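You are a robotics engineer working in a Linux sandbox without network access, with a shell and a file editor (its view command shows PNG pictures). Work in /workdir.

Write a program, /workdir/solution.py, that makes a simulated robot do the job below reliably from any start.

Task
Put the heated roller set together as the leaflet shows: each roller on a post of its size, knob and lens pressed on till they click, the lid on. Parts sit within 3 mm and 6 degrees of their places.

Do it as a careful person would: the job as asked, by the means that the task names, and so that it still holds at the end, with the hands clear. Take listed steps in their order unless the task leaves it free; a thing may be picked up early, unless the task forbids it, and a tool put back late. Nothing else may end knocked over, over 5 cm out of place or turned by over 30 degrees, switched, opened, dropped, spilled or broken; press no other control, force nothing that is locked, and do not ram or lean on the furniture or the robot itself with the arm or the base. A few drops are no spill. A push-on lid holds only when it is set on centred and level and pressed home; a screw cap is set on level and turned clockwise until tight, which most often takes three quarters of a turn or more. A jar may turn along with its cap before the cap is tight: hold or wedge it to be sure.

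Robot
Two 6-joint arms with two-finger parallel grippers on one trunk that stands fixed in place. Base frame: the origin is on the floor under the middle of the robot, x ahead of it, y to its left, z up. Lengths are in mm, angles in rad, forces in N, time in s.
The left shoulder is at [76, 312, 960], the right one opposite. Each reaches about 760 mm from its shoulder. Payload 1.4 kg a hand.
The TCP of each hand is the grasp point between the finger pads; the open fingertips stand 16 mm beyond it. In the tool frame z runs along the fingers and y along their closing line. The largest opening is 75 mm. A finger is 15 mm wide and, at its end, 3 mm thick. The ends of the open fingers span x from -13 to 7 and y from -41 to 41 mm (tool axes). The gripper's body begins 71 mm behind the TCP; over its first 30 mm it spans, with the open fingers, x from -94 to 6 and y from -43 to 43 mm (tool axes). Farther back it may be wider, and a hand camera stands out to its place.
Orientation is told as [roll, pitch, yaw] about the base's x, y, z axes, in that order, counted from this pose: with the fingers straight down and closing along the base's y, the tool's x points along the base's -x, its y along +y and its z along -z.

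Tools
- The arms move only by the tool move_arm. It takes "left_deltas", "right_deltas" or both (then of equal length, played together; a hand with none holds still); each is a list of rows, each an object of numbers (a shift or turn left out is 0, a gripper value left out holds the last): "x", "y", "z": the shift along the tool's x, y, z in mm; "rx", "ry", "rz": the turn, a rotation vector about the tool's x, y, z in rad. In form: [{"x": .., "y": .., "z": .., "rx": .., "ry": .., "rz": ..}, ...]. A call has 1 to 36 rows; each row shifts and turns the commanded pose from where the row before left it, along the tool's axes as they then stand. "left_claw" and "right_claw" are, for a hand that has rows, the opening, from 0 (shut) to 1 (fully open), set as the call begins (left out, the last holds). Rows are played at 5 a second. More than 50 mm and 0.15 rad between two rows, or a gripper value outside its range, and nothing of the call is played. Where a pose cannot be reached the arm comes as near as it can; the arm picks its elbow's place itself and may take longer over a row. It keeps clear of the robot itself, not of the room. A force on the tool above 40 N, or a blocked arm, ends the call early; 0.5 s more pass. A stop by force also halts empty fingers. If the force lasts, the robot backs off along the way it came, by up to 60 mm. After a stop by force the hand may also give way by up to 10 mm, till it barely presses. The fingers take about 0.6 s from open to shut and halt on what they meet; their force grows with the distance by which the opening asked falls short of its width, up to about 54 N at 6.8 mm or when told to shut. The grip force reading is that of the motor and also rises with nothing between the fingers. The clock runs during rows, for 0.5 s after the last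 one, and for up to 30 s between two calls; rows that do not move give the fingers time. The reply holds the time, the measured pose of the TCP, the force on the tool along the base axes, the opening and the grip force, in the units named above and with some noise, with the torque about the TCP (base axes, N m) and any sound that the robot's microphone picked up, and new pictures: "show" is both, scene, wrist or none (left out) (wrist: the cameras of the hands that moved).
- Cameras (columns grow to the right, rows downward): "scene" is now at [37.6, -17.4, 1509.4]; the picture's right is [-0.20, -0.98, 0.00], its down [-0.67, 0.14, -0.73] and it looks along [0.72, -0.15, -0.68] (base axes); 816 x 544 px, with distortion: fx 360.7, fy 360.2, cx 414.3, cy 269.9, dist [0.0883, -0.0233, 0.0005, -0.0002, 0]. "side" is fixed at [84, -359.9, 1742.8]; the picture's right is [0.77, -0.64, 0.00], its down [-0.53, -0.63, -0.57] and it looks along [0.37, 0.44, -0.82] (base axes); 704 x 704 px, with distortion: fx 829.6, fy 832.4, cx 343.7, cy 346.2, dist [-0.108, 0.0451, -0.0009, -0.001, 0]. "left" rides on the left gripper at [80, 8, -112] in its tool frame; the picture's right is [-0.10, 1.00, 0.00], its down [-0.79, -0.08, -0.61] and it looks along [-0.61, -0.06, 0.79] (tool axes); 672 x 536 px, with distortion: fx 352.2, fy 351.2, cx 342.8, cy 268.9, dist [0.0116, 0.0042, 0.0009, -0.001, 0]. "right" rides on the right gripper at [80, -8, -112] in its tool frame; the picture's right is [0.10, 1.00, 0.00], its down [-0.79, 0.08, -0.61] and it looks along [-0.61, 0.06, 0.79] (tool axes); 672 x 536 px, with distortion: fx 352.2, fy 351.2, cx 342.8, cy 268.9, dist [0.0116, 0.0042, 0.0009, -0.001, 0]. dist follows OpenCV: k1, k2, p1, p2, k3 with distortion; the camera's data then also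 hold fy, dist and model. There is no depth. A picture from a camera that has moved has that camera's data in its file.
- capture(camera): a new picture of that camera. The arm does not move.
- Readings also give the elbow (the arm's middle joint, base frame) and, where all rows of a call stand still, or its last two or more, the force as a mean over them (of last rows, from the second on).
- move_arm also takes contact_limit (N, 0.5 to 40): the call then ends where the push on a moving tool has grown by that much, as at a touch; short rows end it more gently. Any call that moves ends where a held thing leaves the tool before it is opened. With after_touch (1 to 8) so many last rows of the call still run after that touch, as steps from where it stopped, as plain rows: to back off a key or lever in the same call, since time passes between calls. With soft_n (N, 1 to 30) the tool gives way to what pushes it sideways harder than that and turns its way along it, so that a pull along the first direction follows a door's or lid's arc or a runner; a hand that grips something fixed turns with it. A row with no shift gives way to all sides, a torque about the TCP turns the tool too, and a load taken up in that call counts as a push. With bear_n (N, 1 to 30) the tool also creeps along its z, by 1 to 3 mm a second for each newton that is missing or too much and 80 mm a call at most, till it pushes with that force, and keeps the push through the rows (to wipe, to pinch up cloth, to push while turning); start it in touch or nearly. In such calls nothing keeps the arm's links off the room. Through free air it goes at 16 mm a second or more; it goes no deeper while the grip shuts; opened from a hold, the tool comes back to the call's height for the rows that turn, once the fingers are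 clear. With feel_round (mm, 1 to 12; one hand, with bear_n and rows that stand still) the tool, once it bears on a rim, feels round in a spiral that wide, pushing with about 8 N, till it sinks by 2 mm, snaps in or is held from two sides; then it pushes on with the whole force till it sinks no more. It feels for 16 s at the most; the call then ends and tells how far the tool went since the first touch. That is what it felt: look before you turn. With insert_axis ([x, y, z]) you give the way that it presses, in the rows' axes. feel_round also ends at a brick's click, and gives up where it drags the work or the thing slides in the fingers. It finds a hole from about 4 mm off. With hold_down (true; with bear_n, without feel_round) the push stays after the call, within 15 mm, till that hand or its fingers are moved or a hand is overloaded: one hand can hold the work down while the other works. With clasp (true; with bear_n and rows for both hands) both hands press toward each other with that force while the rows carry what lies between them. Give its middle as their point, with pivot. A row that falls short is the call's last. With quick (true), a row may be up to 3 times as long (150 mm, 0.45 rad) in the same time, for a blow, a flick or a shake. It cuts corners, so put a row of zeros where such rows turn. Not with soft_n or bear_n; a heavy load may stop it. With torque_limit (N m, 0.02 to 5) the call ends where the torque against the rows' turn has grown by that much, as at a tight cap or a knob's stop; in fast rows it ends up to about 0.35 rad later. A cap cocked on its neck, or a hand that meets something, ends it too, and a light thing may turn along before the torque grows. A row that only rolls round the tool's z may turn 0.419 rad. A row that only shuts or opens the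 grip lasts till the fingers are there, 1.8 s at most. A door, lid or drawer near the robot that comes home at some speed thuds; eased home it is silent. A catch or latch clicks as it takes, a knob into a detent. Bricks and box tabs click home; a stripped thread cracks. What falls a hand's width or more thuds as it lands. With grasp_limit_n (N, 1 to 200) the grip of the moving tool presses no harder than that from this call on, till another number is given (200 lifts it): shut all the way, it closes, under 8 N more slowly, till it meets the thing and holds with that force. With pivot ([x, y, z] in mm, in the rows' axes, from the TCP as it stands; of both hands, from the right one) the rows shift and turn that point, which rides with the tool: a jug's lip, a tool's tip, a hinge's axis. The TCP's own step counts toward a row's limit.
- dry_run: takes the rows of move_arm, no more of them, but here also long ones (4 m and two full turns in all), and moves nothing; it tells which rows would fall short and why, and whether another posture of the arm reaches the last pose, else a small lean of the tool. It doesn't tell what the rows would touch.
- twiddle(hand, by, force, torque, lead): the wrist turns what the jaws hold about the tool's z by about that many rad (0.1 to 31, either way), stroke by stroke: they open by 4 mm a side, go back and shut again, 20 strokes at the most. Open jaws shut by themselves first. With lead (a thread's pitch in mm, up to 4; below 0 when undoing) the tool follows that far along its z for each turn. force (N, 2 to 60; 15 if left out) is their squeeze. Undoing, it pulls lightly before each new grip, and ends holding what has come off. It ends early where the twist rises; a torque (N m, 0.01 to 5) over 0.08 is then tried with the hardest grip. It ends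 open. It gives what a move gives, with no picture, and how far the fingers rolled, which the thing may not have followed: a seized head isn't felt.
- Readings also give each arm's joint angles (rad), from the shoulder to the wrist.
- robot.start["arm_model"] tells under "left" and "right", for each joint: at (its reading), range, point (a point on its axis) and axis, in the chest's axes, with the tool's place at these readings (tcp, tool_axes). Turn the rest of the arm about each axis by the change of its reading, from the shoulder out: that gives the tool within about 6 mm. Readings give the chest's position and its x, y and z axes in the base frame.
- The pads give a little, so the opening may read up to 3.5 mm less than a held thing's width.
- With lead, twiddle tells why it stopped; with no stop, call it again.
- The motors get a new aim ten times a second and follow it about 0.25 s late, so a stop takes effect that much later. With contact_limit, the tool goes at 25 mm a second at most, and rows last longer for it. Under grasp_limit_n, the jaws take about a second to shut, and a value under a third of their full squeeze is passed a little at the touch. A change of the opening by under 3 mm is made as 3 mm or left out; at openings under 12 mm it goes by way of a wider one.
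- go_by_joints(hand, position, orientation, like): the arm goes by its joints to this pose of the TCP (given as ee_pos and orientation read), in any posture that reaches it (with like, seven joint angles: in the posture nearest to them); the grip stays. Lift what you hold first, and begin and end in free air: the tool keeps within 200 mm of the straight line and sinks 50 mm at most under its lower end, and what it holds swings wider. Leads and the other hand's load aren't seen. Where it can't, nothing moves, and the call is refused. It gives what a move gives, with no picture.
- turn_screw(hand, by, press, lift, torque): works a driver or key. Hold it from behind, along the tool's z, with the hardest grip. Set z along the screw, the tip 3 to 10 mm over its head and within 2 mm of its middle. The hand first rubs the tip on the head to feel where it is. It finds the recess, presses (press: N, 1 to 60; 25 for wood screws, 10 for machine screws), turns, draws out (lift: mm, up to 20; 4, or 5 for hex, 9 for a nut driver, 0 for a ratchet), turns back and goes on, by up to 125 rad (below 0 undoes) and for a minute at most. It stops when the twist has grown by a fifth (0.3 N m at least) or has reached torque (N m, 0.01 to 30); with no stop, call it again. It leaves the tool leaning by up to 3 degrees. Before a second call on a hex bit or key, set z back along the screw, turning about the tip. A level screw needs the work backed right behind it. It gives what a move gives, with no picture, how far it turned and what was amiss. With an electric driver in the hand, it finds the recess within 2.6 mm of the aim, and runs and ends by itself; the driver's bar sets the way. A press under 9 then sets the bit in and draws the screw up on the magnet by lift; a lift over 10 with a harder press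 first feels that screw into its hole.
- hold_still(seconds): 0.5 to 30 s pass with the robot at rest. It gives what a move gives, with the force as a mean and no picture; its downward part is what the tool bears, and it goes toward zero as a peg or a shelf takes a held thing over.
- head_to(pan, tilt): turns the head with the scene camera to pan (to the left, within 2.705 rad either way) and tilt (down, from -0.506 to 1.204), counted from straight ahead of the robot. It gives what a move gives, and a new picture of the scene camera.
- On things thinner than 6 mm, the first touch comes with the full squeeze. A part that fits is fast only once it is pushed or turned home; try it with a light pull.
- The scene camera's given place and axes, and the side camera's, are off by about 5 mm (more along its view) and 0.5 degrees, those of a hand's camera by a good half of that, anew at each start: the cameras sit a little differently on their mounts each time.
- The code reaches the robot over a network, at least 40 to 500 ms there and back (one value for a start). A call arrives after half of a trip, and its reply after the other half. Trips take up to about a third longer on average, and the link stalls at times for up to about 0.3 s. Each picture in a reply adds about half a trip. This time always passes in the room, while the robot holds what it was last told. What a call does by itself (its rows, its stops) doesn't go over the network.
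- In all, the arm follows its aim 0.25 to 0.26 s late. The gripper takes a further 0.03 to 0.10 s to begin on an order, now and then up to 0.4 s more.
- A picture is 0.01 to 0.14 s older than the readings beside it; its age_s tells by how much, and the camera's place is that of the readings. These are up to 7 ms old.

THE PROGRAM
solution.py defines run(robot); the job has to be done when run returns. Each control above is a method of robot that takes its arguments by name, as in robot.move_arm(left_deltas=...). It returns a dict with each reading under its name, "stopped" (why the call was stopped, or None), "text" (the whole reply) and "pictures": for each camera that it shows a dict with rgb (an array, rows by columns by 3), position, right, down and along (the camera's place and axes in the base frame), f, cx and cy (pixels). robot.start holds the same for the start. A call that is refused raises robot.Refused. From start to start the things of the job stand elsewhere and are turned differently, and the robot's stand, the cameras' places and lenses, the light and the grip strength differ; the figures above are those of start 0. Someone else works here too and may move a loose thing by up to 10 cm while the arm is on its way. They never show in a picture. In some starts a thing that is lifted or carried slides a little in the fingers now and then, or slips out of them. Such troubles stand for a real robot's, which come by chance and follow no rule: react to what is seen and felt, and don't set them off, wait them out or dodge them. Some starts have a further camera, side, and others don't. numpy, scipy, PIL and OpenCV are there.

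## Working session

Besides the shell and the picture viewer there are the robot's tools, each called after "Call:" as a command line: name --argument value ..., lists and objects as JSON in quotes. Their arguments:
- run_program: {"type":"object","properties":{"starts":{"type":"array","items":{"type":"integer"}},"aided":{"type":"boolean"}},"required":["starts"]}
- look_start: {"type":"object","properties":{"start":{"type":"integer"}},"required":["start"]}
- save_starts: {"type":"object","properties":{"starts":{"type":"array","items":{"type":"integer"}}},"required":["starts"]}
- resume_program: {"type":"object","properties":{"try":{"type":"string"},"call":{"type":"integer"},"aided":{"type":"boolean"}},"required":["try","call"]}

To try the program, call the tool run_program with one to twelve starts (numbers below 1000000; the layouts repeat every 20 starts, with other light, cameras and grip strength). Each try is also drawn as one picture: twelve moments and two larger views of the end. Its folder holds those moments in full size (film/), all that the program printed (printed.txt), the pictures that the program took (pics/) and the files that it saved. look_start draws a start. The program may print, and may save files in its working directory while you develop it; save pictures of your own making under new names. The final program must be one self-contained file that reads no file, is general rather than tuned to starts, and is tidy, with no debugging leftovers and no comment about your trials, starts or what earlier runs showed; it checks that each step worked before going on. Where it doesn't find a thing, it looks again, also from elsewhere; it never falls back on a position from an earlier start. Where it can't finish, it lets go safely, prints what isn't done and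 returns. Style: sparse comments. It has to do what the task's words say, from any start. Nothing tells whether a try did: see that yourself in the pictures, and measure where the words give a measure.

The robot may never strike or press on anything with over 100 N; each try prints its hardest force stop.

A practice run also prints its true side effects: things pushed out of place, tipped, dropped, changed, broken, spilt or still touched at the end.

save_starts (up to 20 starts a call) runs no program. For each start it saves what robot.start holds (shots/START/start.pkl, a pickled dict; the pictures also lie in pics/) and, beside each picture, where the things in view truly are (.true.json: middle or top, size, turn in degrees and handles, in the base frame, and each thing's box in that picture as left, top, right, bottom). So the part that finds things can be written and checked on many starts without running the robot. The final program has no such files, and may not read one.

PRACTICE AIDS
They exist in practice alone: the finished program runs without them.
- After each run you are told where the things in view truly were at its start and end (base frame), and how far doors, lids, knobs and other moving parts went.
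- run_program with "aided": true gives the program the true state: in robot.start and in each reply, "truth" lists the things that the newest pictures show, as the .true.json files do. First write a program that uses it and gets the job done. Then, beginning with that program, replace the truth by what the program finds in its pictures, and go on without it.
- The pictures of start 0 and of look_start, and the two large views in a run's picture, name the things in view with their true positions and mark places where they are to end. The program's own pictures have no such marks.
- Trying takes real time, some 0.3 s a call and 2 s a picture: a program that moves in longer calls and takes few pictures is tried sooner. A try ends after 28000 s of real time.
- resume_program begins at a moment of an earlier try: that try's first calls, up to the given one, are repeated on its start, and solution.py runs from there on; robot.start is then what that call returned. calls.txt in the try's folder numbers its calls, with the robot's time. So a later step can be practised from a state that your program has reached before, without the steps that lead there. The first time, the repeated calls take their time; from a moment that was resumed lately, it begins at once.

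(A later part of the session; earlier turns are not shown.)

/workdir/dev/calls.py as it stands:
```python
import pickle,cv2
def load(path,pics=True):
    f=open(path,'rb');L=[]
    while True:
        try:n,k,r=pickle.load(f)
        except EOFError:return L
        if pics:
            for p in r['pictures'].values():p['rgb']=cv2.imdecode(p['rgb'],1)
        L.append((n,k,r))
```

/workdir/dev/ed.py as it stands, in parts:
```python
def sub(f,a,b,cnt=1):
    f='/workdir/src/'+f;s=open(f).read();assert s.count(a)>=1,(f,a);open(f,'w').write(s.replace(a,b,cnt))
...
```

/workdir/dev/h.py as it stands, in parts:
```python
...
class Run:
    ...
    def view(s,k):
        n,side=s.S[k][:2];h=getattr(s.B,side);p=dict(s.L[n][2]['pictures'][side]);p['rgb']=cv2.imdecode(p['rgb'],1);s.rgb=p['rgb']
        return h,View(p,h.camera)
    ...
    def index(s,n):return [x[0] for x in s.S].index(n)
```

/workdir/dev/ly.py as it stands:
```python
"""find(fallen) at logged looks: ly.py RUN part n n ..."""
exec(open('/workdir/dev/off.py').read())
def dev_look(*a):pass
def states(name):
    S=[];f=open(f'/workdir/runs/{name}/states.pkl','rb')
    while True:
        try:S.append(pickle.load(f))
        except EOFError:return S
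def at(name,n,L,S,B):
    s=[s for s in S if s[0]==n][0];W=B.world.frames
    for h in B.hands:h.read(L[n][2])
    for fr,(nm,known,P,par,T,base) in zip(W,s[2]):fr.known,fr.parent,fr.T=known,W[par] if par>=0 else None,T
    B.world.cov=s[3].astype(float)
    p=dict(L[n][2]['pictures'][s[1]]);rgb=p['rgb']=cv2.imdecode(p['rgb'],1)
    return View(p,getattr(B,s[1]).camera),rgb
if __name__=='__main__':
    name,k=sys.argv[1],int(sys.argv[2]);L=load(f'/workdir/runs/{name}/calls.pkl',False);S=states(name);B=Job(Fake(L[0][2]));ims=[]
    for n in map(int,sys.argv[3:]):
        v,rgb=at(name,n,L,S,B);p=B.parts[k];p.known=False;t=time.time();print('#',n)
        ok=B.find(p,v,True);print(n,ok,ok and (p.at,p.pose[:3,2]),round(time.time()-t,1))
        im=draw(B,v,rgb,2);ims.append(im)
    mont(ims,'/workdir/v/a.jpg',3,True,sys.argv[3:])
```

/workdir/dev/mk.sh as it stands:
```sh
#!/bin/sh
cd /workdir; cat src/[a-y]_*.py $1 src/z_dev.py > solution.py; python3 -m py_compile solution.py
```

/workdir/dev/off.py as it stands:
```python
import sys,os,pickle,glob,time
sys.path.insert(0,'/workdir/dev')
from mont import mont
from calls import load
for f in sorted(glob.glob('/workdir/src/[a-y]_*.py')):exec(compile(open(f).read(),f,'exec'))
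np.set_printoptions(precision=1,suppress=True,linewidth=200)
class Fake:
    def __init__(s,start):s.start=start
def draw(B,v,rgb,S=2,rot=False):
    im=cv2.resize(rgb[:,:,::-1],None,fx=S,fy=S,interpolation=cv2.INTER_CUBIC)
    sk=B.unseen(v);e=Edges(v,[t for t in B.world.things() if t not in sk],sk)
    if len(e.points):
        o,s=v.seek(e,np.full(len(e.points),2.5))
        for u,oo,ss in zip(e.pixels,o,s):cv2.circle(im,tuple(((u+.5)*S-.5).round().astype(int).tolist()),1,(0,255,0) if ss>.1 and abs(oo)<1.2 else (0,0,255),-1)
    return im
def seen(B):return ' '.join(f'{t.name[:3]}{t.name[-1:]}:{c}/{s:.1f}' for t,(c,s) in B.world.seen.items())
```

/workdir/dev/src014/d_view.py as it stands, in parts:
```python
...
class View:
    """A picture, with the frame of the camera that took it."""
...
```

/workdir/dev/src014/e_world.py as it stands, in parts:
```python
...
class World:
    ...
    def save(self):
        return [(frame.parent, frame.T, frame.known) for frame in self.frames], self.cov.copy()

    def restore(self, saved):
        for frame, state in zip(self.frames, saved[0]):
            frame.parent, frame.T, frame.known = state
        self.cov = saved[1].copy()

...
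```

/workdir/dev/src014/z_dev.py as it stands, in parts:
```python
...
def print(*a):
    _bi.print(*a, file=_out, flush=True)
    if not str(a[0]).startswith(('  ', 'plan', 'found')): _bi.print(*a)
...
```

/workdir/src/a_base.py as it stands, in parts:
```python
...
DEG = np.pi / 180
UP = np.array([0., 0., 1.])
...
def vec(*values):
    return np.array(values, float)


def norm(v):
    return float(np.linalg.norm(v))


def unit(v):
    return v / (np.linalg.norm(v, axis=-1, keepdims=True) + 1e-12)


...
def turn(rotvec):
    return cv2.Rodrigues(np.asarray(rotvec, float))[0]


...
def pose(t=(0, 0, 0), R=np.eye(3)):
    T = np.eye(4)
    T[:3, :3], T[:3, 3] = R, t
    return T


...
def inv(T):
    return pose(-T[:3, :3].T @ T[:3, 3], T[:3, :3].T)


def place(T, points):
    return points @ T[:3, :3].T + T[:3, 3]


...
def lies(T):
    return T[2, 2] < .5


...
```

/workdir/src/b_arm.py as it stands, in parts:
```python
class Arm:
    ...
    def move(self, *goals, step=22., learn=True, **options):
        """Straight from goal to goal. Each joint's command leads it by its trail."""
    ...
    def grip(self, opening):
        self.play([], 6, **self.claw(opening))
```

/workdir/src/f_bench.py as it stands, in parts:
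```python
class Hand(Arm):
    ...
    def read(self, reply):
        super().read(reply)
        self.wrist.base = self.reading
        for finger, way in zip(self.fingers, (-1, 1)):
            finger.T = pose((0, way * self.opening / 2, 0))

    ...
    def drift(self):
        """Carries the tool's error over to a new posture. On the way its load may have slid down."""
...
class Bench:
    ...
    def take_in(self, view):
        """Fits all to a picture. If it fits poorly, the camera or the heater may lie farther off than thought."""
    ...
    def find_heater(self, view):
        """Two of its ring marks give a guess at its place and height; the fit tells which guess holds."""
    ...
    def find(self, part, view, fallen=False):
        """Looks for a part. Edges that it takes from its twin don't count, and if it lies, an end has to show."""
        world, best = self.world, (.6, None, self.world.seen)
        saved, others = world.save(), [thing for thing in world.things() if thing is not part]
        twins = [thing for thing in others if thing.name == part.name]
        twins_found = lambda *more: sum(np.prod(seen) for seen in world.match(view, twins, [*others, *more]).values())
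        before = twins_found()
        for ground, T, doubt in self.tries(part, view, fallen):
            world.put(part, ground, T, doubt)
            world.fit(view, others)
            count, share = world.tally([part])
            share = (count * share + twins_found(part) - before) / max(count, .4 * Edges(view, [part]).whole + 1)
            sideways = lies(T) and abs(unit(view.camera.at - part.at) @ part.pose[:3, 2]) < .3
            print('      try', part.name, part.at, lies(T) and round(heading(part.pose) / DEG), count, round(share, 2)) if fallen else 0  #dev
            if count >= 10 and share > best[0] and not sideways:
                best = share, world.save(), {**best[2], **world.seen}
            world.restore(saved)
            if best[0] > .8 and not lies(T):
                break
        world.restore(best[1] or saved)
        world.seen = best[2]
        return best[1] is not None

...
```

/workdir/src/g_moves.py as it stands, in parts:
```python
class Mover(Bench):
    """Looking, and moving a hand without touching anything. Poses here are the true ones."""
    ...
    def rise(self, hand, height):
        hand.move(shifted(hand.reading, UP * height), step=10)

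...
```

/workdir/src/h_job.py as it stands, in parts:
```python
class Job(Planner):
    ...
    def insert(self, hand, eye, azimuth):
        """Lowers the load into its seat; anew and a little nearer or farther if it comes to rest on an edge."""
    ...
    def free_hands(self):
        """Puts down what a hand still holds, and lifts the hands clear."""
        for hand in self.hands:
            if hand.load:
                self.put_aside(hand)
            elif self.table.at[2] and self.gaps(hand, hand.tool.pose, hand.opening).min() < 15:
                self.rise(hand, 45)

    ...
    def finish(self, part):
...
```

View /workdir/v/b.jpg

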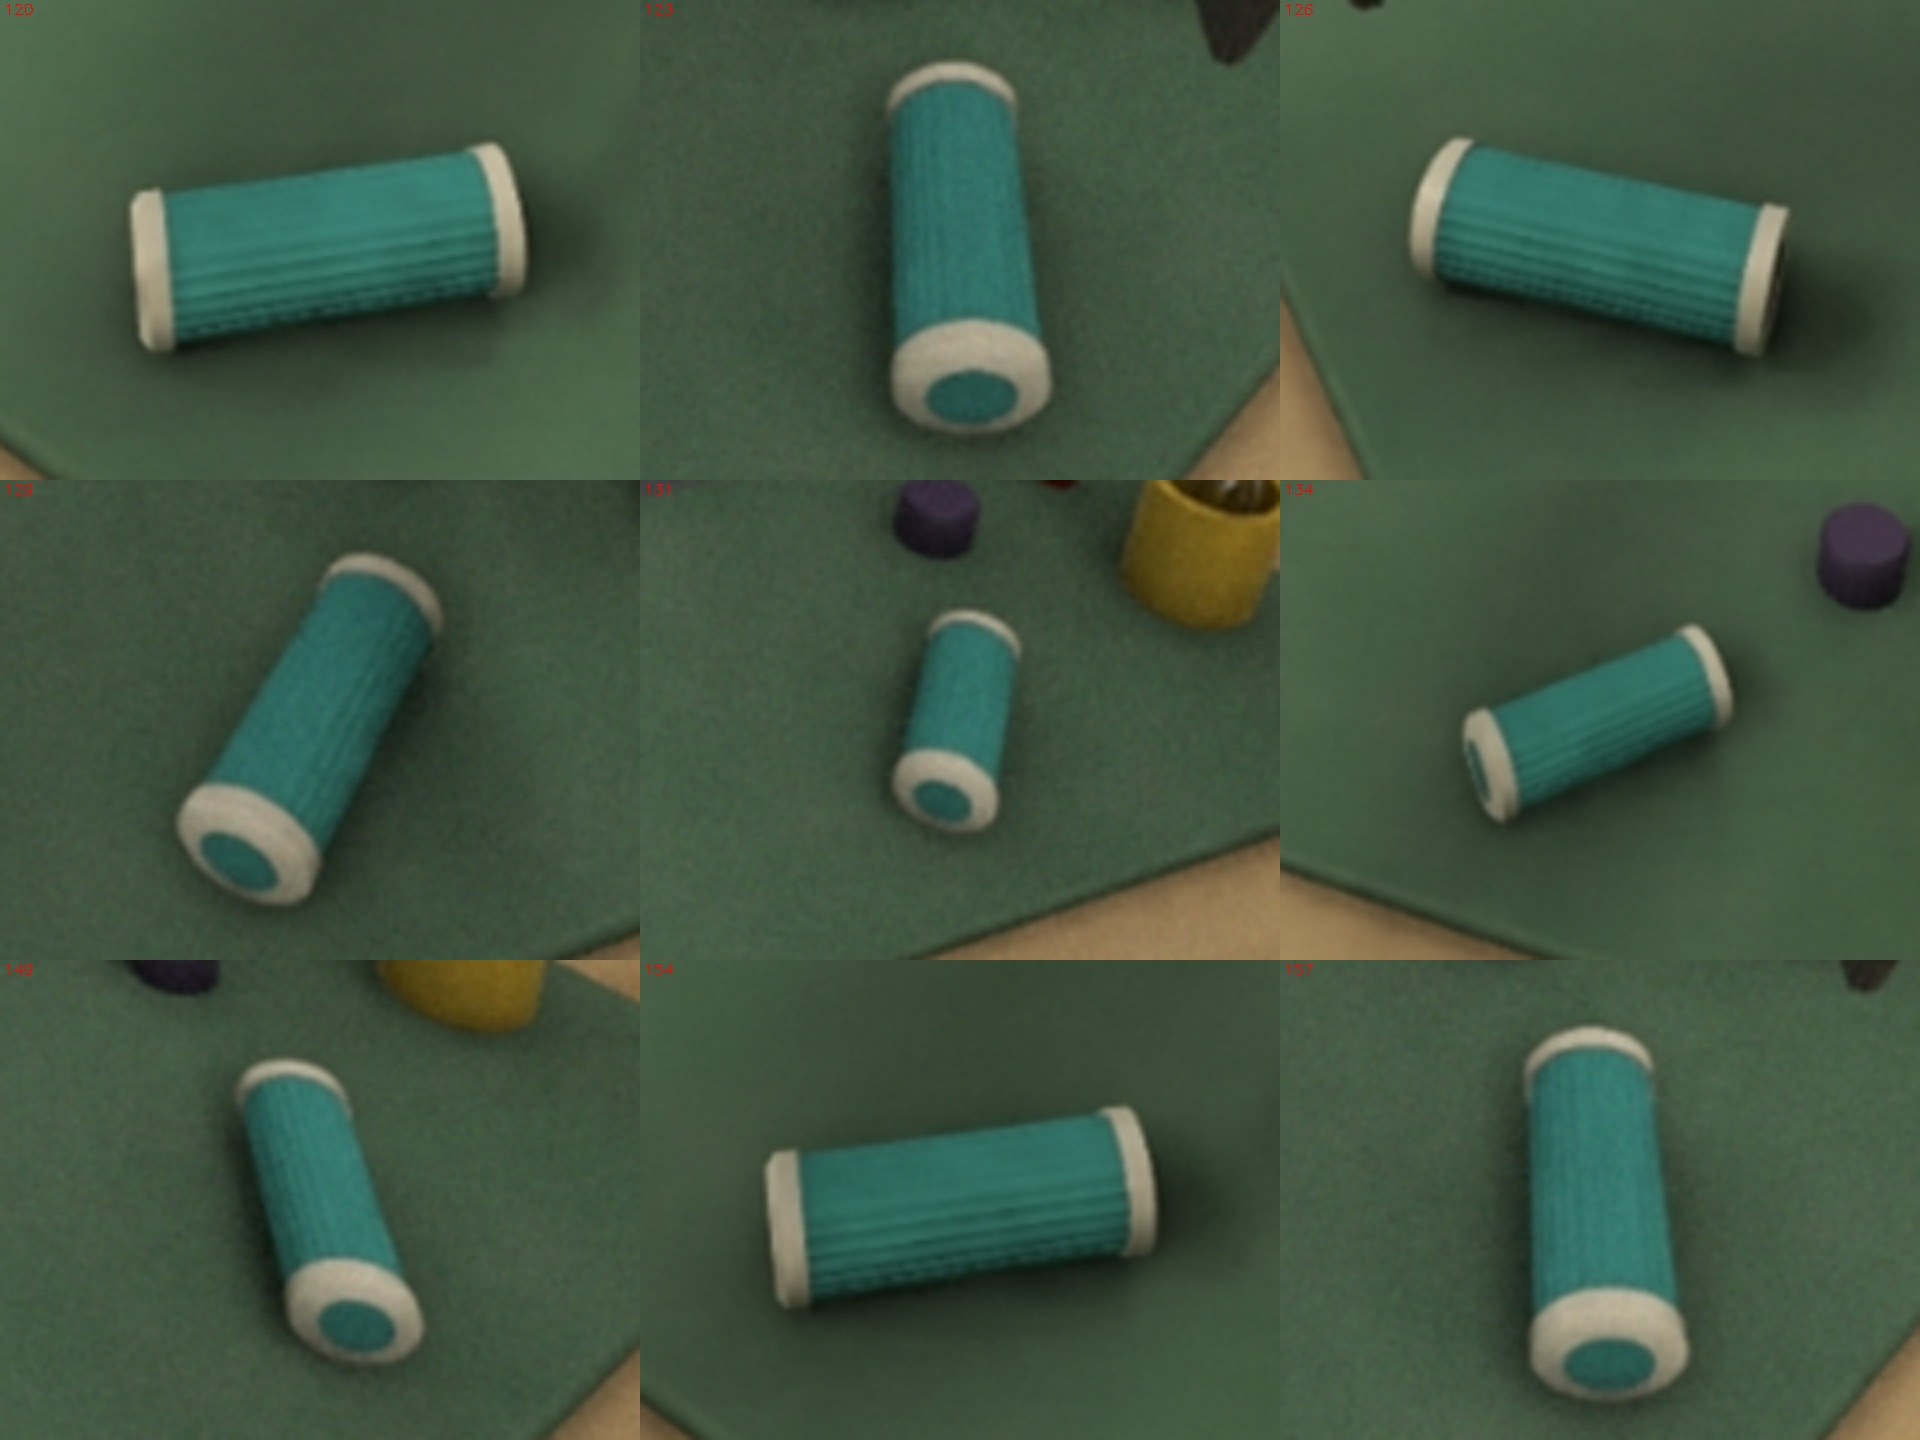

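```bash
cd /workdir; python3 - <<'EOF'
exec(open('dev/ed.py').read())
f='src/f_bench.py'
sub(f,"world, best = self.world, (.6, None, self.world.seen)\n        saved, others","world, best = self.world, (0, None, self.world.seen)\n        saved, others")
sub(f,"sideways = lies(T) and abs(unit(view.camera.at - part.at) @ part.pose[:3, 2]) < .3","sideways = lies(T) and abs(unit(place(inv(part.pose), view.camera.at) - UP * part.height / 2)[2]) < .4")
sub(f,"""            if count >= 10 and share > best[0] and not sideways:
                best = share, world.save(), {**best[2], **world.seen}
            world.restore(saved)
            if best[0] > .8 and not lies(T):
                break
""","""            if count >= 10 and share > .6 and count * (share - .5) > best[0] and not sideways:
                best = count * (share - .5), world.save(), {**best[2], **world.seen}
                if share > .8 and not lies(T):
                    break
            world.restore(saved)
""")
EOF
cat dev/ed.py; python3 dev/ly.py 014_start25 5 120 123 126 129 131 134 140 149 152 186 216 | grep -v try; for r in 014_start20 014_start21 014_start23 014_start26; do python3 dev/seq.py $r:14; done
```

```text
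def sub(f,a,b,cnt=1):
    f='/workdir/src/'+f;s=open(f).read();assert s.count(a)>=1,(f,a);open(f,'w').write(s.replace(a,b,cnt))
def cut(f,a,b,new):
    f='/workdir/src/'+f;s=open(f).read();i=s.index(a);j=s.index(b,i) if b else len(s);open(f,'w').write(s[:i]+new+s[j:])
# 120
120 False False 1.2
# 123
123 True (array([456.4, -62.5, 762.3]), array([ 0.7, -0.7, -0. ])) 1.0
# 126
126 True (array([456.6, -63.3, 762.3]), array([ 0.7, -0.7, -0. ])) 1.0
# 129
129 True (array([ 499.3, -106.4,  762.6]), array([-0.7,  0.7,  0. ])) 1.5
# 131
131 True (array([ 499.4, -105.9,  762.2]), array([-0.7,  0.7,  0. ])) 1.5
# 134
134 False False 0.7
# 140
140 False False 0.8
# 149
149 True (array([455.8, -62.2, 761.5]), array([ 0.7, -0.7, -0. ])) 1.3
# 152
152 False False 1.2
# 186
186 False False 1.1
# 216
216 False False 1.1
     took turn_camera 109 629
014_start20 rms [6.4 3.2 1.8 1.9 2.3 0.5 0.4 0.5 0.2 0.7 0.8 0.2] share 0.92 err nan heater [7.  1.7 1.8]
     took turn_camera 103 618
014_start21 rms [2.9 8.3 8.3 1.8 4.7 0.2 0.2 0.7 0.6 0.7 1.7 0.1] share 0.91 err nan heater [9.7 7.3 1.6]
014_start23 rms [7.  1.  4.7 0.4 0.2 0.9 0.5 0.1 0.4 0.1 0.1 0.2] share 0.88 err nan heater [ 6.   3.  -1.7]
014_start26 rms [17.5 14.9 13.5  0.5  3.3  2.4  1.   1.4  1.2  0.3  1.4  0.7] share 0.92 err nan heater [ 2.2 -2.5 -0.9]Traceback (most recent call last):
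  File "<stdin>", line 3, in <module>
  File "<string>", line 2, in sub
FileNotFoundError: [Errno 2] No such file or directory: '/workdir/src/src/f_bench.py'
/workdir/dev/seq.py:39: RuntimeWarning: Mean of empty slice.
  st=np.array(st);print(name,'rms',np.sqrt((st[:,:12]**2).mean(0)),'share',st[:,12].mean().round(2),'err',np.sqrt((np.array(errs)**2).mean(0)),'heater',B.heater.at-(*H['centre'][:2],748))
numpy/_core/_methods.py:144: RuntimeWarning: invalid value encountered in scalar divide
  ret = ret.dtype.type(ret / rcount)
/workdir/dev/seq.py:39: RuntimeWarning: Mean of empty slice.
  st=np.array(st);print(name,'rms',np.sqrt((st[:,:12]**2).mean(0)),'share',st[:,12].mean().round(2),'err',np.sqrt((np.array(errs)**2).mean(0)),'heater',B.heater.at-(*H['centre'][:2],748))
numpy/_core/_methods.py:144: RuntimeWarning: invalid value encountered in scalar divide
  ret = ret.dtype.type(ret / rcount)
/workdir/dev/seq.py:39: RuntimeWarning: Mean of empty slice.
  st=np.array(st);print(name,'rms',np.sqrt((st[:,:12]**2).mean(0)),'share',st[:,12].mean().round(2),'err',np.sqrt((np.array(errs)**2).mean(0)),'heater',B.heater.at-(*H['centre'][:2],748))
numpy/_core/_methods.py:144: RuntimeWarning: invalid value encountered in scalar divide
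  ret = ret.dtype.type(ret / rcount)
/workdir/dev/seq.py:39: RuntimeWarning: Mean of empty slice.
  st=np.array(st);print(name,'rms',np.sqrt((st[:,:12]**2).mean(0)),'share',st[:,12].mean().round(2),'err',np.sqrt((np.array(errs)**2).mean(0)),'heater',B.heater.at-(*H['centre'][:2],748))
numpy/_core/_methods.py:144: RuntimeWarning: invalid value encountered in scalar divide
  ret = ret.dtype.type(ret / rcount)
```

```bash
cd /workdir; python3 - <<'EOF'
exec(open('dev/ed.py').read())
f='f_bench.py'
sub(f,"world, best = self.world, (.6, None, self.world.seen)\n        saved, others","world, best = self.world, (0, None, self.world.seen)\n        saved, others")
sub(f,"sideways = lies(T) and abs(unit(view.camera.at - part.at) @ part.pose[:3, 2]) < .3","sideways = lies(T) and abs(unit(place(inv(part.pose), view.camera.at) - UP * part.height / 2)[2]) < .4")
sub(f,"""            if count >= 10 and share > best[0] and not sideways:
                best = share, world.save(), {**best[2], **world.seen}
            world.restore(saved)
            if best[0] > .8 and not lies(T):
                break
""","""            if count >= 10 and share > .6 and count * (share - .5) > best[0] and not sideways:
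                best = count * (share - .5), world.save(), {**best[2], **world.seen}
                if share > .8 and not lies(T):
                    break
            world.restore(saved)
""")
EOF
python3 dev/ly.py 014_start25 5 120 123 126 129 131 134 140 149 152 186 216 | grep -v try
cat > dev/sv.py <<'EOF'
"""survey regression"""
exec(open('/workdir/dev/off.py').read())
def dev_look(*a):pass
TR=np.array([(503,257),(503,187),(503,119),(503,55),(503,-45),(503,-103),(503,-197),(563,-200),(553,-140),(661,-110)])
for d in sys.argv[1:]:
    L=[];f=open(d+'/calls.pkl','rb')
    for _ in range(9):L.append(pickle.load(f))
    B=Job(Fake(L[0][2]));k=0;t=time.time();out=[]
    for n,kw,r in L[1:]:
        for h in B.hands:h.read(r)
        if not r['pictures'] or k==2:continue
        k+=1;side=list(r['pictures'])[0];h=getattr(B,side);p=dict(r['pictures'][side]);p['rgb']=cv2.imdecode(p['rgb'],1)
        for e in B.hands:e.drift()
        v=View(p,h.camera)
        if B.heater.known:B.take_in(v)
        if B.heater.known or B.find_heater(v):
            for p in B.parts:p.known or B.find(p,v)
        out.append(sum(p.known for p in B.parts))
    off=B.heater.at[:2]-(638,160)
    print(d.split('/')[-1],out,[round(np.linalg.norm(TR-(p.at[:2]-off),axis=1).min()) if p.known else None for p in B.parts],round(time.time()-t,1))
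EOF
python3 dev/sv.py runs/014_start*
```

```text
# 120
120 False False 1.3
# 123
123 True (array([ 499.4, -106.4,  762.5]), array([-0.7,  0.7,  0. ])) 1.0
# 126
126 False False 1.0
# 129
129 True (array([ 499.3, -106.4,  762.6]), array([-0.7,  0.7,  0. ])) 1.5
# 131
131 True (array([ 499.4, -105.9,  762.2]), array([-0.7,  0.7,  0. ])) 1.5
# 134
134 False False 0.7
# 140
140 False False 0.9
# 149
149 True (array([ 498.7, -106. ,  761.6]), array([-0.7,  0.7,  0. ])) 1.5
# 152
152 False False 1.2
# 186
186 False False 1.1
# 216
216 False False 1.1
     took turn_camera 109 629
014_start20 [10, 10] [3, 4, 5, 3, 8, 7, 11, 10, 9, 8] 4.3
     took turn_camera 103 618
014_start21 [10, 10] [3, 4, 4, 5, 9, 7, 11, 10, 9, 9] 4.4
014_start22 [10, 10] [3, 4, 3, 4, 7, 8, 10, 10, 8, 8] 3.3
014_start23 [10, 10] [1, 1, 1, 1, 1, 0, 1, 1, 1, 1] 3.1
     took turn_camera 160 617
014_start24 [10, 10] [6, 5, 5, 5, 7, 9, 12, 11, 10, 8] 4.2
014_start25 [10, 10] [0, 1, 1, 1, 2, 3, 3, 3, 3, 3] 3.1
014_start26 [10, 10] [3, 2, 3, 4, 7, 6, 8, 8, 7, 6] 3.1
     took turn_camera 210 630
014_start27 [10, 10] [1, 1, 1, 2, 3, 4, 4, 4, 4, 4] 4.2
014_start28 [10, 10] [3, 4, 4, 3, 6, 5, 8, 8, 6, 5] 3.1
014_start29 [10, 10] [1, 1, 1, 1, 2, 1, 2, 2, 2, 2] 3.1
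014_start30 [10, 10] [3, 3, 3, 4, 6, 8, 10, 9, 8, 7] 3.2
014_start31 [9, 10] [1, 1, 1, 1, 1, 1, 1, 1, 1, 2] 3.4
```

```bash
cd /workdir; cat > /tmp/x.py <<'EOF'
RESUME=[('014_start25',120)]
def TEST(job):
    job.finish(job.parts[5])
EOF
cat dev/res.py /tmp/x.py > /tmp/xx.py; dev/mk.sh /tmp/xx.py; sed -n 115,123p runs/014_start25/calls.txt
```

```text
115 251.6 s move_arm
116 252.4 s move_arm
117 256.2 s move_arm
118 262.5 s move_arm
119 266.6 s move_arm
120 267.5 s move_arm
121 272.9 s move_arm
122 278.2 s move_arm
123 279.0 s move_arm
```

Call:
resume_program --try "014_start25" --call 120 --aided true

```text
start 25: the program ran to its end; ended at 395 s after 47 calls; force stops 0; side effects: none; picture: runs/021_start25/film.png
truly, at the start (base frame, mm): large roller middle [503.0, 257.0, 779.0], turned 180.0 degrees; large roller middle [503.0, 187.0, 779.0], turned 180.0 degrees; medium roller middle [503.0, 119.0, 779.0], turned 180.0 degrees; medium roller middle [503.0, 55.0, 779.0], turned 180.0 degrees; small roller middle [503.0, -45.0, 779.0], turned 180.0 degrees; small roller middle [503.0, -103.0, 779.0], turned 180.0 degrees; pin cup middle [503.0, -197.0, 774.0], turned 180.0 degrees; roller lid middle [661.0, -110.0, 793.0], turned -90.0 degrees; heat knob middle [553.0, -140.0, 757.0], turned 180.0 degrees; lamp lens middle [563.0, -200.0, 758.0], turned 180.0 degrees; green work board middle [575.0, 25.0, 744.0], turned -90.0 degrees; roller heater middle [638.0, 160.0, 791.0], turned -90.0 degrees
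truly, at the end (base frame, mm): large roller middle [625.0, 228.0, 815.0], turned 178.0 degrees; large roller middle [685.0, 228.0, 815.0], turned -172.0 degrees; medium roller middle [624.0, 178.0, 815.0], turned -159.0 degrees; medium roller middle [685.0, 178.0, 815.0], turned -151.0 degrees; small roller middle [685.0, 134.0, 815.0], turned -147.0 degrees; small roller middle [624.0, 134.0, 815.0], turned 77.0 degrees; pin cup middle [503.0, -197.0, 774.0], turned 180.0 degrees; roller lid middle [661.0, -110.0, 793.0], turned -90.0 degrees; heat knob middle [553.0, -140.0, 757.0], turned 180.0 degrees; lamp lens middle [563.0, -200.0, 758.0], turned 180.0 degrees; roller heater middle [638.0, 160.0, 791.0], turned -90.0 degrees; green work board middle [575.0, 25.0, 744.0], turned -90.0 degrees; roller leaflet middle [902.0, 18.0, 873.0], turned -95.0 degrees
resumed 014_start25 120
calls 47 clock 395.2 real 220 cpu 21
```

```bash
cd /workdir; cut -c1-220 runs/021_start25/log.txt
```

```text
resumed 014_start25 120
    look #2 r [-5.3  1.1 -1.9  1.3 -1.9 -1.4] [-0.1 -0.2  0.7] sma:8/0.8 pin:67/0.9 len:11/1.0 kno:29/1.0 lid:127/1.0
      try small roller [754.7 200.6 749.2] False 0 0.0
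      try small roller [657.6 109.6 784.9] False 5.0 -0.22
      try small roller [469.7 -72.7 749.2] False 67.0 0.22
      try small roller [456.3 -63.5 761.9] -45 55.0 0.98
      try small roller [ 499.7 -107.7  762. ] 134 76.0 0.74
      try small roller [ 499.7 -107.7  762. ] 134 76.0 0.74
      try small roller [456.3 -63.5 761.9] -45 55.0 0.98
      try small roller [724.5 173.7 797.4] -135 0 -0.24
      try small roller [680.1 129.3 797.4] 45 0 -0.29
    look #5 l [-0.8  4.6 -0.8 -1.3 -1.  -0.3] [-0.1  1.   1.6] pin:24/0.9 len:19/1.0 kno:31/1.0 lid:99/0.9
      try small roller [464.7 -70.7 749.6] False 70.0 0.41
      try small roller [464.7 -70.7 749.6] False 70.0 0.41
      try small roller [ 499.5 -106.5  762.5] 134 65.0 0.97
      try small roller [456.6 -62.7 762.4] -46 46.0 0.93
      try small roller [ 499.6 -106.6  762.5] 134 65.0 0.97
      try small roller [456.6 -62.8 762.4] -46 46.0 0.93
      try small roller [456.6 -62.8 762.4] -46 46.0 0.93
      try small roller [ 499.6 -106.6  762.5] 134 65.0 0.97
    look #8 r [-5.2 -1.9 -2.4  2.  -1.  -1.3] [ 0.1 -0.   0.5] hea:11/0.3 sma:47/1.0 pin:82/0.9 len:25/0.7 kno:36/1.0 lid:152/0.9
plan small roller right 7.8 [ 60.  134.6  34.7] (array([514.1,  -7.8, 749.9]), -11)
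    look #11 r [-1.7 -6.9 -4.3  2.1  1.4 -0.3] [-1.5  0.2  1.6] sma:86/0.9 pin:45/0.6 kno:34/1.0 lid:46/1.0
    look #13 r [-3.1 -8.3 -5.7  2.4  1.6 -0.7] [-3.  -0.6  0.1] sma:93/0.8 pin:28/0.5 kno:15/1.0 lid:31/0.9
    align [2.9 2.8 2.2] -0.5
    grasp miss [0.6 0.1 0.6]
    opening 23.6
    look #16 r [-2.8 -8.9 -6.   2.5  1.6 -0.9] [-2.7 -1.1 -0.1] sma:89/0.6 lid:5/1.0
    look #19 r [-8.1  1.3  0.3  0.6 -1.5 -1.3] [ 1.5 -0.7 -0.4] hea:21/0.8 lar:4/0.2 lar:21/1.0 med:31/1.0 sma:88/0.9 lid:104/0.8 | err [-1.2 -0.5 -0.4] tilt 2/2.1
    down [ 1.4  0.9 -1. ] [-0.3 -0.2] [-1.  -0.3  4. ]
    look #25 r [-7.8  3.7 -0.4  0.1 -1.5 -1.6] [ 1.6  1.8 -0.1] hea:26/0.7 lar:1/1.0 lar:26/0.8 med:37/0.8 med:31/0.9 sma:37/0.8 sma:112/0.8 lid:142/0.9
plan small roller left 0.5 [ 40.  -34.1  -5.4] False
    look #28 l [-1.8  6.7 -3.  -1.5 -0.7 -0.4] [0.3 0.7 0.3] sma:96/0.9 pin:49/0.8 len:20/1.0 kno:34/1.0 lid:182/0.9
    look #30 l [-2.2  7.5 -2.9 -1.5 -0.7 -0.4] [-0.1  1.5  0.4] sma:103/1.0 pin:52/0.8 len:20/0.9 kno:35/1.0 lid:170/0.9
    align [ 1.1 -0.   0.4] None
    grasp miss [ 0.7 -0.5  0.3]
    opening 22.8
    look #34 l [-2.5  8.1 -3.2 -1.3 -0.8 -0.3] [-0.3  2.1  0.2] sma:100/0.9 pin:54/0.7 len:20/1.0 kno:36/1.0 lid:137/0.8
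    look #36 l [-2.7  4.4 -3.5 -0.8 -1.  -0.4] [-0.  -1.2 -0.1] hea:4/0.5 lar:55/0.8 lar:51/0.8 med:55/1.0 med:61/1.0 sma:32/1.0 sma:102/0.8 lid:91/0.8 | err [-1.1  0.6  0.2] tilt 1/0.7
    look #39 l [-2.8  3.7 -3.7 -0.7 -1.  -0.4] [-0.  -1.9 -0.3] hea:18/1.0 lar:53/0.7 lar:71/0.8 med:53/1.0 med:84/0.8 sma:28/0.9 sma:103/0.7 lid:95/0.7 | err [-1.8  0.4  0.5] tilt 1/0.1
    align [-0.8 -0.6  1.6] None
    dipped [ -1.7   0.6 -11.3]
    threaded [-1.4 -0.6 29.9]
    down [-2.2 -1.7  0. ] [ 0.2 -0. ] [ 1.2 -0.5  8.1]
    look #47 l [-1.6  5.4 -2.3 -0.9 -0.9 -0.5] [ 1.2 -0.1  0.9] lar:51/0.8 lar:107/0.8 med:53/0.9 med:113/0.9 sma:52/1.0 sma:104/0.9 lid:98/0.7
    seated? [-0.5  0.1  0.5] [0.  0.1] 65.8 (np.int64(104), np.float64(0.8846153846153846))
    seated? [-0.5  0.1  0.5] [0.  0.1] 65.8 (np.int64(104), np.float64(0.8846153846153846))
calls 47 clock 395.2 real 220 cpu 21
```

View /workdir/runs/021_start25/film.png

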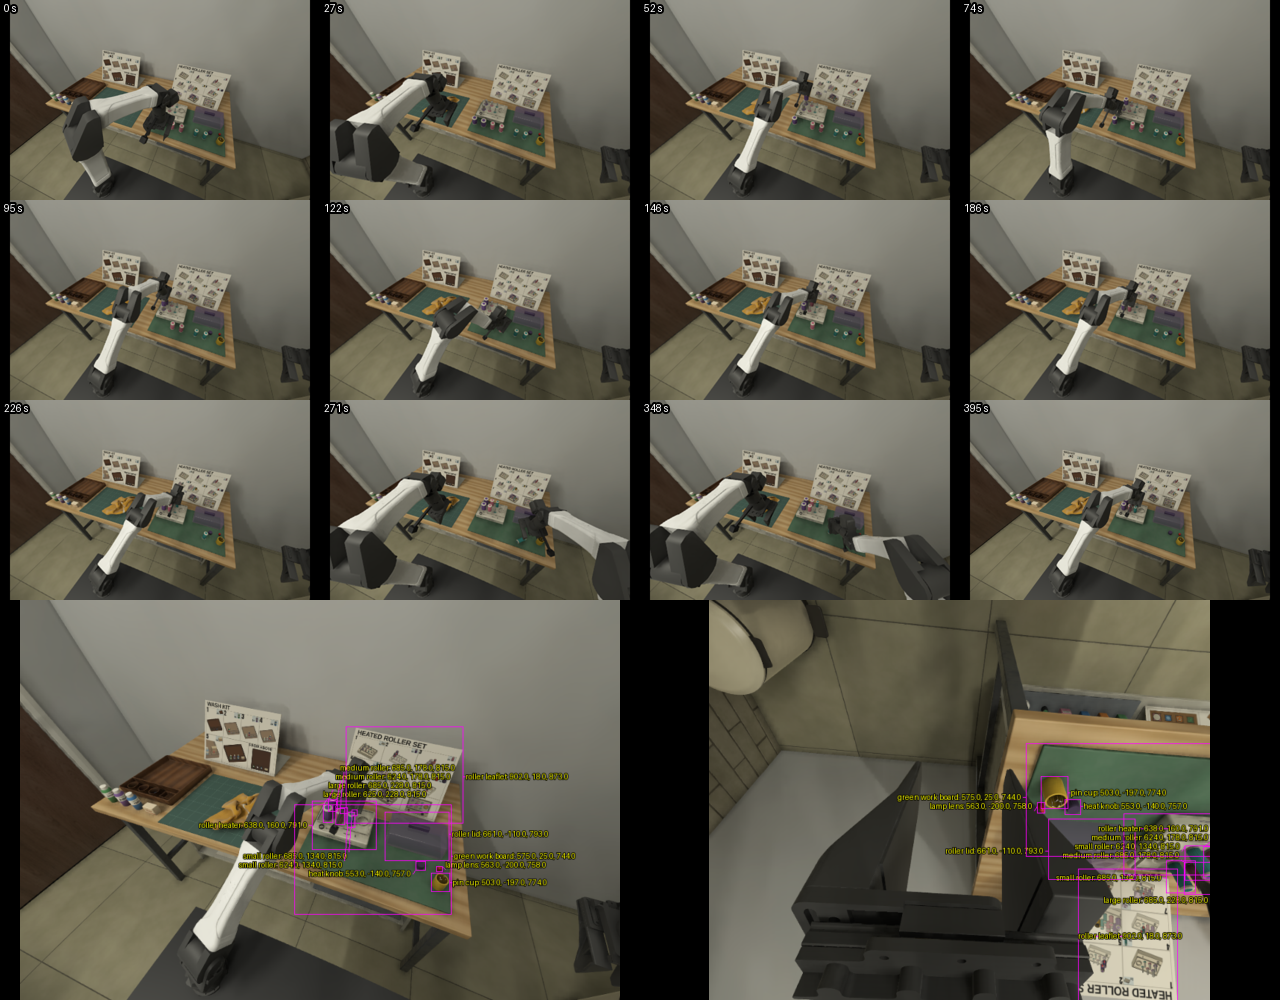

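```bash
cd /workdir; python3 - <<'EOF'
import sys,numpy as np
sys.path.insert(0,'dev')
from calls import load
L=load('runs/014_start25/calls.pkl',False)
for i in (116,117,118):
    n,k,r=L[i];print(i,r['clock'],r['left_ee_pos'],r['left_opening'],r.get('heard'),len(k.get('left_deltas',[])))
    for t in r.get('truth',[]):
        if 'small' in t['name']:print(t)
print(L[117][2]['text'][:900])
print([ {a:round(b,1) for a,b in row.items() if a in 'xyz'} for row in L[117][1]['left_deltas'][:10]])
EOF
grep -h "notice\|Trying\|took move" runs/0{08,09,10,11,12,13,14}_*/log.txt 2>/dev/null | cut -c1-100 | sort | uniq -c | sort -rn | head -30; ls runs
```

```text
116 252.4 [503.7, -104.7, 804.5] 22.8 None 1
{'name': 'small roller', 'centre': [685.0, 134.0, 815.0], 'size': [25.0, 25.0, 63.0], 'yaw': -147.0, 'tilt': 0, 'foot_top_z': [784.0, 847.0]}
{'name': 'small roller', 'centre': [503.0, -104.0, 780.0], 'size': [25.0, 25.0, 63.0], 'yaw': 180.0, 'tilt': 1, 'foot_top_z': [748.0, 811.0]}
117 256.2 [515.0, -83.6, 908.5] 0.0 None 21
{'name': 'small roller', 'centre': [685.0, 134.0, 815.0], 'size': [25.0, 25.0, 63.0], 'yaw': -147.0, 'tilt': 0, 'foot_top_z': [784.0, 847.0]}
{'name': 'small roller', 'centre': [475.0, -86.0, 761.0], 'size': [25.0, 25.0, 63.0], 'yaw': -136.0, 'tilt': 90, 'foot_top_z': [745.0, 776.0]}
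118 262.5 [282.9, 339.9, 1016.6] 0.0 None 25
{'name': 'small roller', 'centre': [685.0, 134.0, 815.0], 'size': [25.0, 25.0, 63.0], 'yaw': -147.0, 'tilt': 0, 'foot_top_z': [784.0, 847.0]}
{'name': 'small roller', 'centre': [475.0, -86.0, 761.0], 'size': [25.0, 25.0, 63.0], 'yaw': -136.0, 'tilt': 90, 'foot_top_z': [745.0, 776.0]}
clock: 256.2
left_ee_pos: [515.0, -83.6, 908.5]
left_orientation: [-0.026, -0.694, -0.675]
left_force: [0.3, 0.0, 0.1]
left_ft_torque: [0.01, 0.01, -0.01]
left_opening: 0.0
left_grasp_force: 39.2
left_joint angles: [0.696, 0.878, 0.0, 0.962, 0.607, 1.559, 0.016]
left_elbow: [230.9, 157.0, 1128.9]
right_ee_pos: [283.5, -360.4, 1007.8]
right_orientation: [0.021, -0.129, -0.019]
right_force: [-1.1, 0.0, -0.7]
right_ft_torque: [0.03, -0.01, 0.04]
right_opening: 75.0
right_grasp_force: 0.0
right_joint angles: [-0.257, -0.096, 0.0, 1.792, 1.325, 1.52, -0.236]
right_elbow: [54.9, -299.1, 1223.0]
left joints allow a turn about the tool's z of: [2.094, -2.094]
chest position: [0.1, 0.1, 960.0]
chest axes: [[1.0, 0.0, 0.0], [0.0, 1.0, 0.0], [0.0, 0.0, 1.0]]
head pan, tilt: [0.346, 0.78]
stopped in row 8 (left hand): the held thing left the tool; the commanded pose is now the measured one
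[{'x': np.float64(-22.3), 'y': np.float64(-0.9), 'z': np.float64(-20.5)}, {'x': np.float64(-22.8), 'y': np.float64(-0.9), 'z': np.float64(-19.9)}, {'x': np.float64(-12.9), 'y': np.float64(-0.6), 'z': np.float64(-16.2)}, {'x': np.float64(-12.9), 'y': np.float64(-0.6), 'z': np.float64(-16.2)}, {'x': np.float64(-12.8), 'y': np.float64(-0.6), 'z': np.float64(-16.2)}, {'x': np.float64(-12.8), 'y': np.float64(-0.6), 'z': np.float64(-16.2)}, {'x': np.float64(7.9), 'y': np.float64(23.6), 'z': np.float64(1.5)}, {'x': np.float64(3.0), 'y': np.float64(20.2), 'z': np.float64(-3.2)}, {'x': np.float64(2.2), 'y': np.float64(20.4), 'z': np.float64(-2.6)}, {'x': np.float64(1.3), 'y': np.float64(20.5), 'z': np.float64(-2.0)}]
     22 Trying again: the knob was not found.
     13 Trying again: the left arm was held up.
     11      notice lid [0. 0. 0.]
     10 Trying again: the lens is not in the grip.
      8 Trying again: the large roller was not found.
      8 Trying again: the knob is not where it was.
      7 Trying again: no hand can take the pin cup to its place.
      6 Trying again: the lens is not where it was.
      4 Trying again: the lens has not clicked.
      4 Trying again: the large roller is not where it was.
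      4 Trying again: no hand can take the lid to its place.
      3 Trying again: the small roller was not found.
      3 Trying again: the lid was not found.
      3 Trying again: the lid is not where it was.
      3 Trying again: the left hand could not be lined up.
      2 Trying again: the small roller is not where it was.
      2 Trying again: the pin cup is not where it was.
      1 Trying again: the small roller has slipped out.
      1 Trying again: the right arm was held up.
      1 Trying again: the lid is not in the grip.
      1 Trying again: the heater is not where it was.
      1      took move_heater 6 18
      1      took move_heater 529 583
      1      took move_heater 381 500
      1      took move_heater 376 398
      1      took move_heater 314 341
      1      took move_heater 294 409
      1      took move_heater 260 290
      1      took move_heater 243 265
      1      took move_heater 238 262
002_start1
003_start1
004_start1
005_start1
005_start3
006_start3
007_start3
008_start1
008_start3
009_start3
010_start0
011_start0
011_start3
012_start1
012_start2
012_start4
012_start5
012_start6
012_start7
013_start10
013_start11
013_start12
013_start13
013_start14
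013_start15
013_start16
013_start17
013_start18
013_start19
013_start8
013_start9
014_start20
014_start21
014_start22
014_start23
014_start24
014_start25
014_start26
014_start27
014_start28
014_start29
014_start30
014_start31
015_start23
016_start24
017_start29
018_start24
019_start23
020_start27
021_start25
```

```bash
cd /workdir; cat > dev/moved.py <<'EOF'
import sys,pickle,numpy as np
HOME={'large roller':[(503,257),(503,187)],'medium roller':[(503,119),(503,55)],'small roller':[(503,-45),(503,-103)],'pin cup':[(503,-197)],'roller lid':[(661,-110)],'heat knob':[(553,-140)],'lamp lens':[(563,-200)],'roller heater':[(638,160)]}
for d in sys.argv[1:]:
    f=open(d+'/calls.pkl','rb');i=-1;seen=set();out=[]
    while True:
        try:n,k,r=pickle.load(f)
        except Exception:break
        i+=1
        for t in r.get('truth') or []:
            if t['name'] in HOME and t['foot_top_z'][0]<750:
                c=np.array(t['centre'][:2]);e=min(np.linalg.norm(c-h) for h in HOME[t['name']])
                near=min(np.linalg.norm(np.array(r[s+'_ee_pos'])-t['centre']) for s in('left','right'))
                if e>4 and t['name'] not in seen:seen.add(t['name']);out.append((i,t['name'],t['centre'],round(near)))
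    print(d.split('/')[-1],out)
EOF
python3 dev/moved.py runs/01[234]_*
```

```text
012_start1 [(167, 'lamp lens', [511.0, -2.0, 758.0], 14)]
012_start2 [(28, 'large roller', [501.0, 180.0, 780.0], 103), (162, 'lamp lens', [500.0, 7.0, 758.0], 12), (238, 'roller lid', [535.0, -82.0, 793.0], 44)]
012_start4 [(178, 'lamp lens', [512.0, 66.0, 758.0], 30), (314, 'roller lid', [525.0, -71.0, 798.0], 57)]
012_start5 [(8, 'large roller', [453.0, 222.0, 779.0], 94), (168, 'lamp lens', [504.0, 29.0, 758.0], 14)]
012_start6 [(185, 'lamp lens', [492.0, -26.0, 758.0], 26)]
012_start7 [(112, 'roller lid', [641.0, -71.0, 793.0], 158), (170, 'lamp lens', [567.0, -199.0, 759.0], 15)]
013_start10 []
013_start11 [(165, 'lamp lens', [508.0, 9.0, 758.0], 15), (266, 'roller lid', [654.0, -92.0, 793.0], 64)]
013_start12 [(165, 'lamp lens', [512.0, 25.0, 758.0], 16), (271, 'roller lid', [528.0, -80.0, 793.0], 48)]
013_start13 []
013_start14 [(160, 'lamp lens', [506.0, 40.0, 758.0], 14), (262, 'heat knob', [539.0, 131.0, 761.0], 76)]
013_start15 [(138, 'lamp lens', [577.0, -175.0, 758.0], 77)]
013_start16 [(158, 'lamp lens', [510.0, 10.0, 758.0], 13)]
013_start17 []
013_start18 [(146, 'lamp lens', [490.0, -176.0, 758.0], 95)]
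013_start19 [(147, 'lamp lens', [508.0, 25.0, 758.0], 11), (254, 'roller lid', [537.0, -77.0, 796.0], 41)]
013_start8 [(179, 'lamp lens', [509.0, 23.0, 758.0], 22)]
013_start9 [(157, 'lamp lens', [505.0, 56.0, 758.0], 15)]
014_start20 [(154, 'lamp lens', [496.0, 51.0, 758.0], 10), (249, 'roller lid', [534.0, -80.0, 796.0], 42)]
014_start21 [(179, 'lamp lens', [498.0, 38.0, 758.0], 16), (271, 'roller lid', [505.0, -97.0, 800.0], 33)]
014_start22 [(168, 'lamp lens', [500.0, 57.0, 758.0], 12), (251, 'roller lid', [505.0, -114.0, 797.0], 47)]
014_start23 [(172, 'lamp lens', [510.0, 38.0, 758.0], 14), (263, 'heat knob', [506.0, -198.0, 757.0], 13), (323, 'roller lid', [535.0, -73.0, 798.0], 53)]
014_start24 [(172, 'lamp lens', [513.0, 20.0, 758.0], 27), (306, 'roller lid', [533.0, -80.0, 797.0], 62)]
014_start25 [(117, 'small roller', [475.0, -86.0, 761.0], 153)]
014_start26 [(170, 'lamp lens', [511.0, 33.0, 759.0], 30), (281, 'roller lid', [548.0, -83.0, 795.0], 60)]
014_start27 [(179, 'lamp lens', [518.0, 4.0, 758.0], 19), (289, 'roller lid', [530.0, -107.0, 793.0], 48)]
014_start28 [(162, 'lamp lens', [513.0, 55.0, 758.0], 23), (271, 'roller lid', [531.0, -102.0, 794.0], 57)]
014_start29 [(28, 'large roller', [474.0, 175.0, 779.0], 118), (176, 'lamp lens', [515.0, 14.0, 758.0], 14), (292, 'roller lid', [517.0, -106.0, 796.0], 46)]
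014_start30 [(156, 'lamp lens', [503.0, 52.0, 759.0], 16), (263, 'roller lid', [525.0, -90.0, 793.0], 34)]
014_start31 [(140, 'lamp lens', [495.0, -131.0, 758.0], 71), (251, 'roller lid', [536.0, -77.0, 797.0], 53)]
```

```bash
cd /workdir; cat > dev/drop.py <<'EOF'


_travel, _DROPPED, _finish = Mover.travel, set(), Job.finish
DROP = range(10)
def _dropping(self, hand, goal, **options):
    part = hand.load
    if part and part not in _DROPPED and self.parts.index(part) in DROP:
        _DROPPED.add(part)
        g = np.random.default_rng(int(abs(self.robot.start['left_ee_pos'][0]) * 10) + self.parts.index(part))
        h = g.uniform(20, 70); a = g.uniform(0, 2 * np.pi); t = g.uniform(10, 35) * DEG * (1 if part.round else .2)
        self.rise(hand, h)
        c = part.at + UP * part.height / 2
        hand.move(pose(c, turn(vec(np.cos(a), np.sin(a), 0) * t)) @ pose(-c) @ hand.reading)
        print('DROP', part.name, round(h), round(a / DEG), round(t / DEG))
        try: hand.grip(part.wide)
        finally:
            print('  landed', [(x['centre'], x['tilt'], x['yaw']) for x in self.robot.last.get('truth', []) if part.name.split()[-1] == x['name'].split()[-1] and x['name'][:3] in (part.name[:3], 'hea', 'lam', 'rol')])
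    return _travel(self, hand, goal, **options)
Mover.travel = _dropping
def _going_on(self, part):
    try: _finish(self, part)
    except Trouble as t:
        print('GAVE UP', t)
        self.free_hands()
Job.finish = _going_on
EOF
dev/mk.sh dev/drop.py
```

```text
(no output)
```

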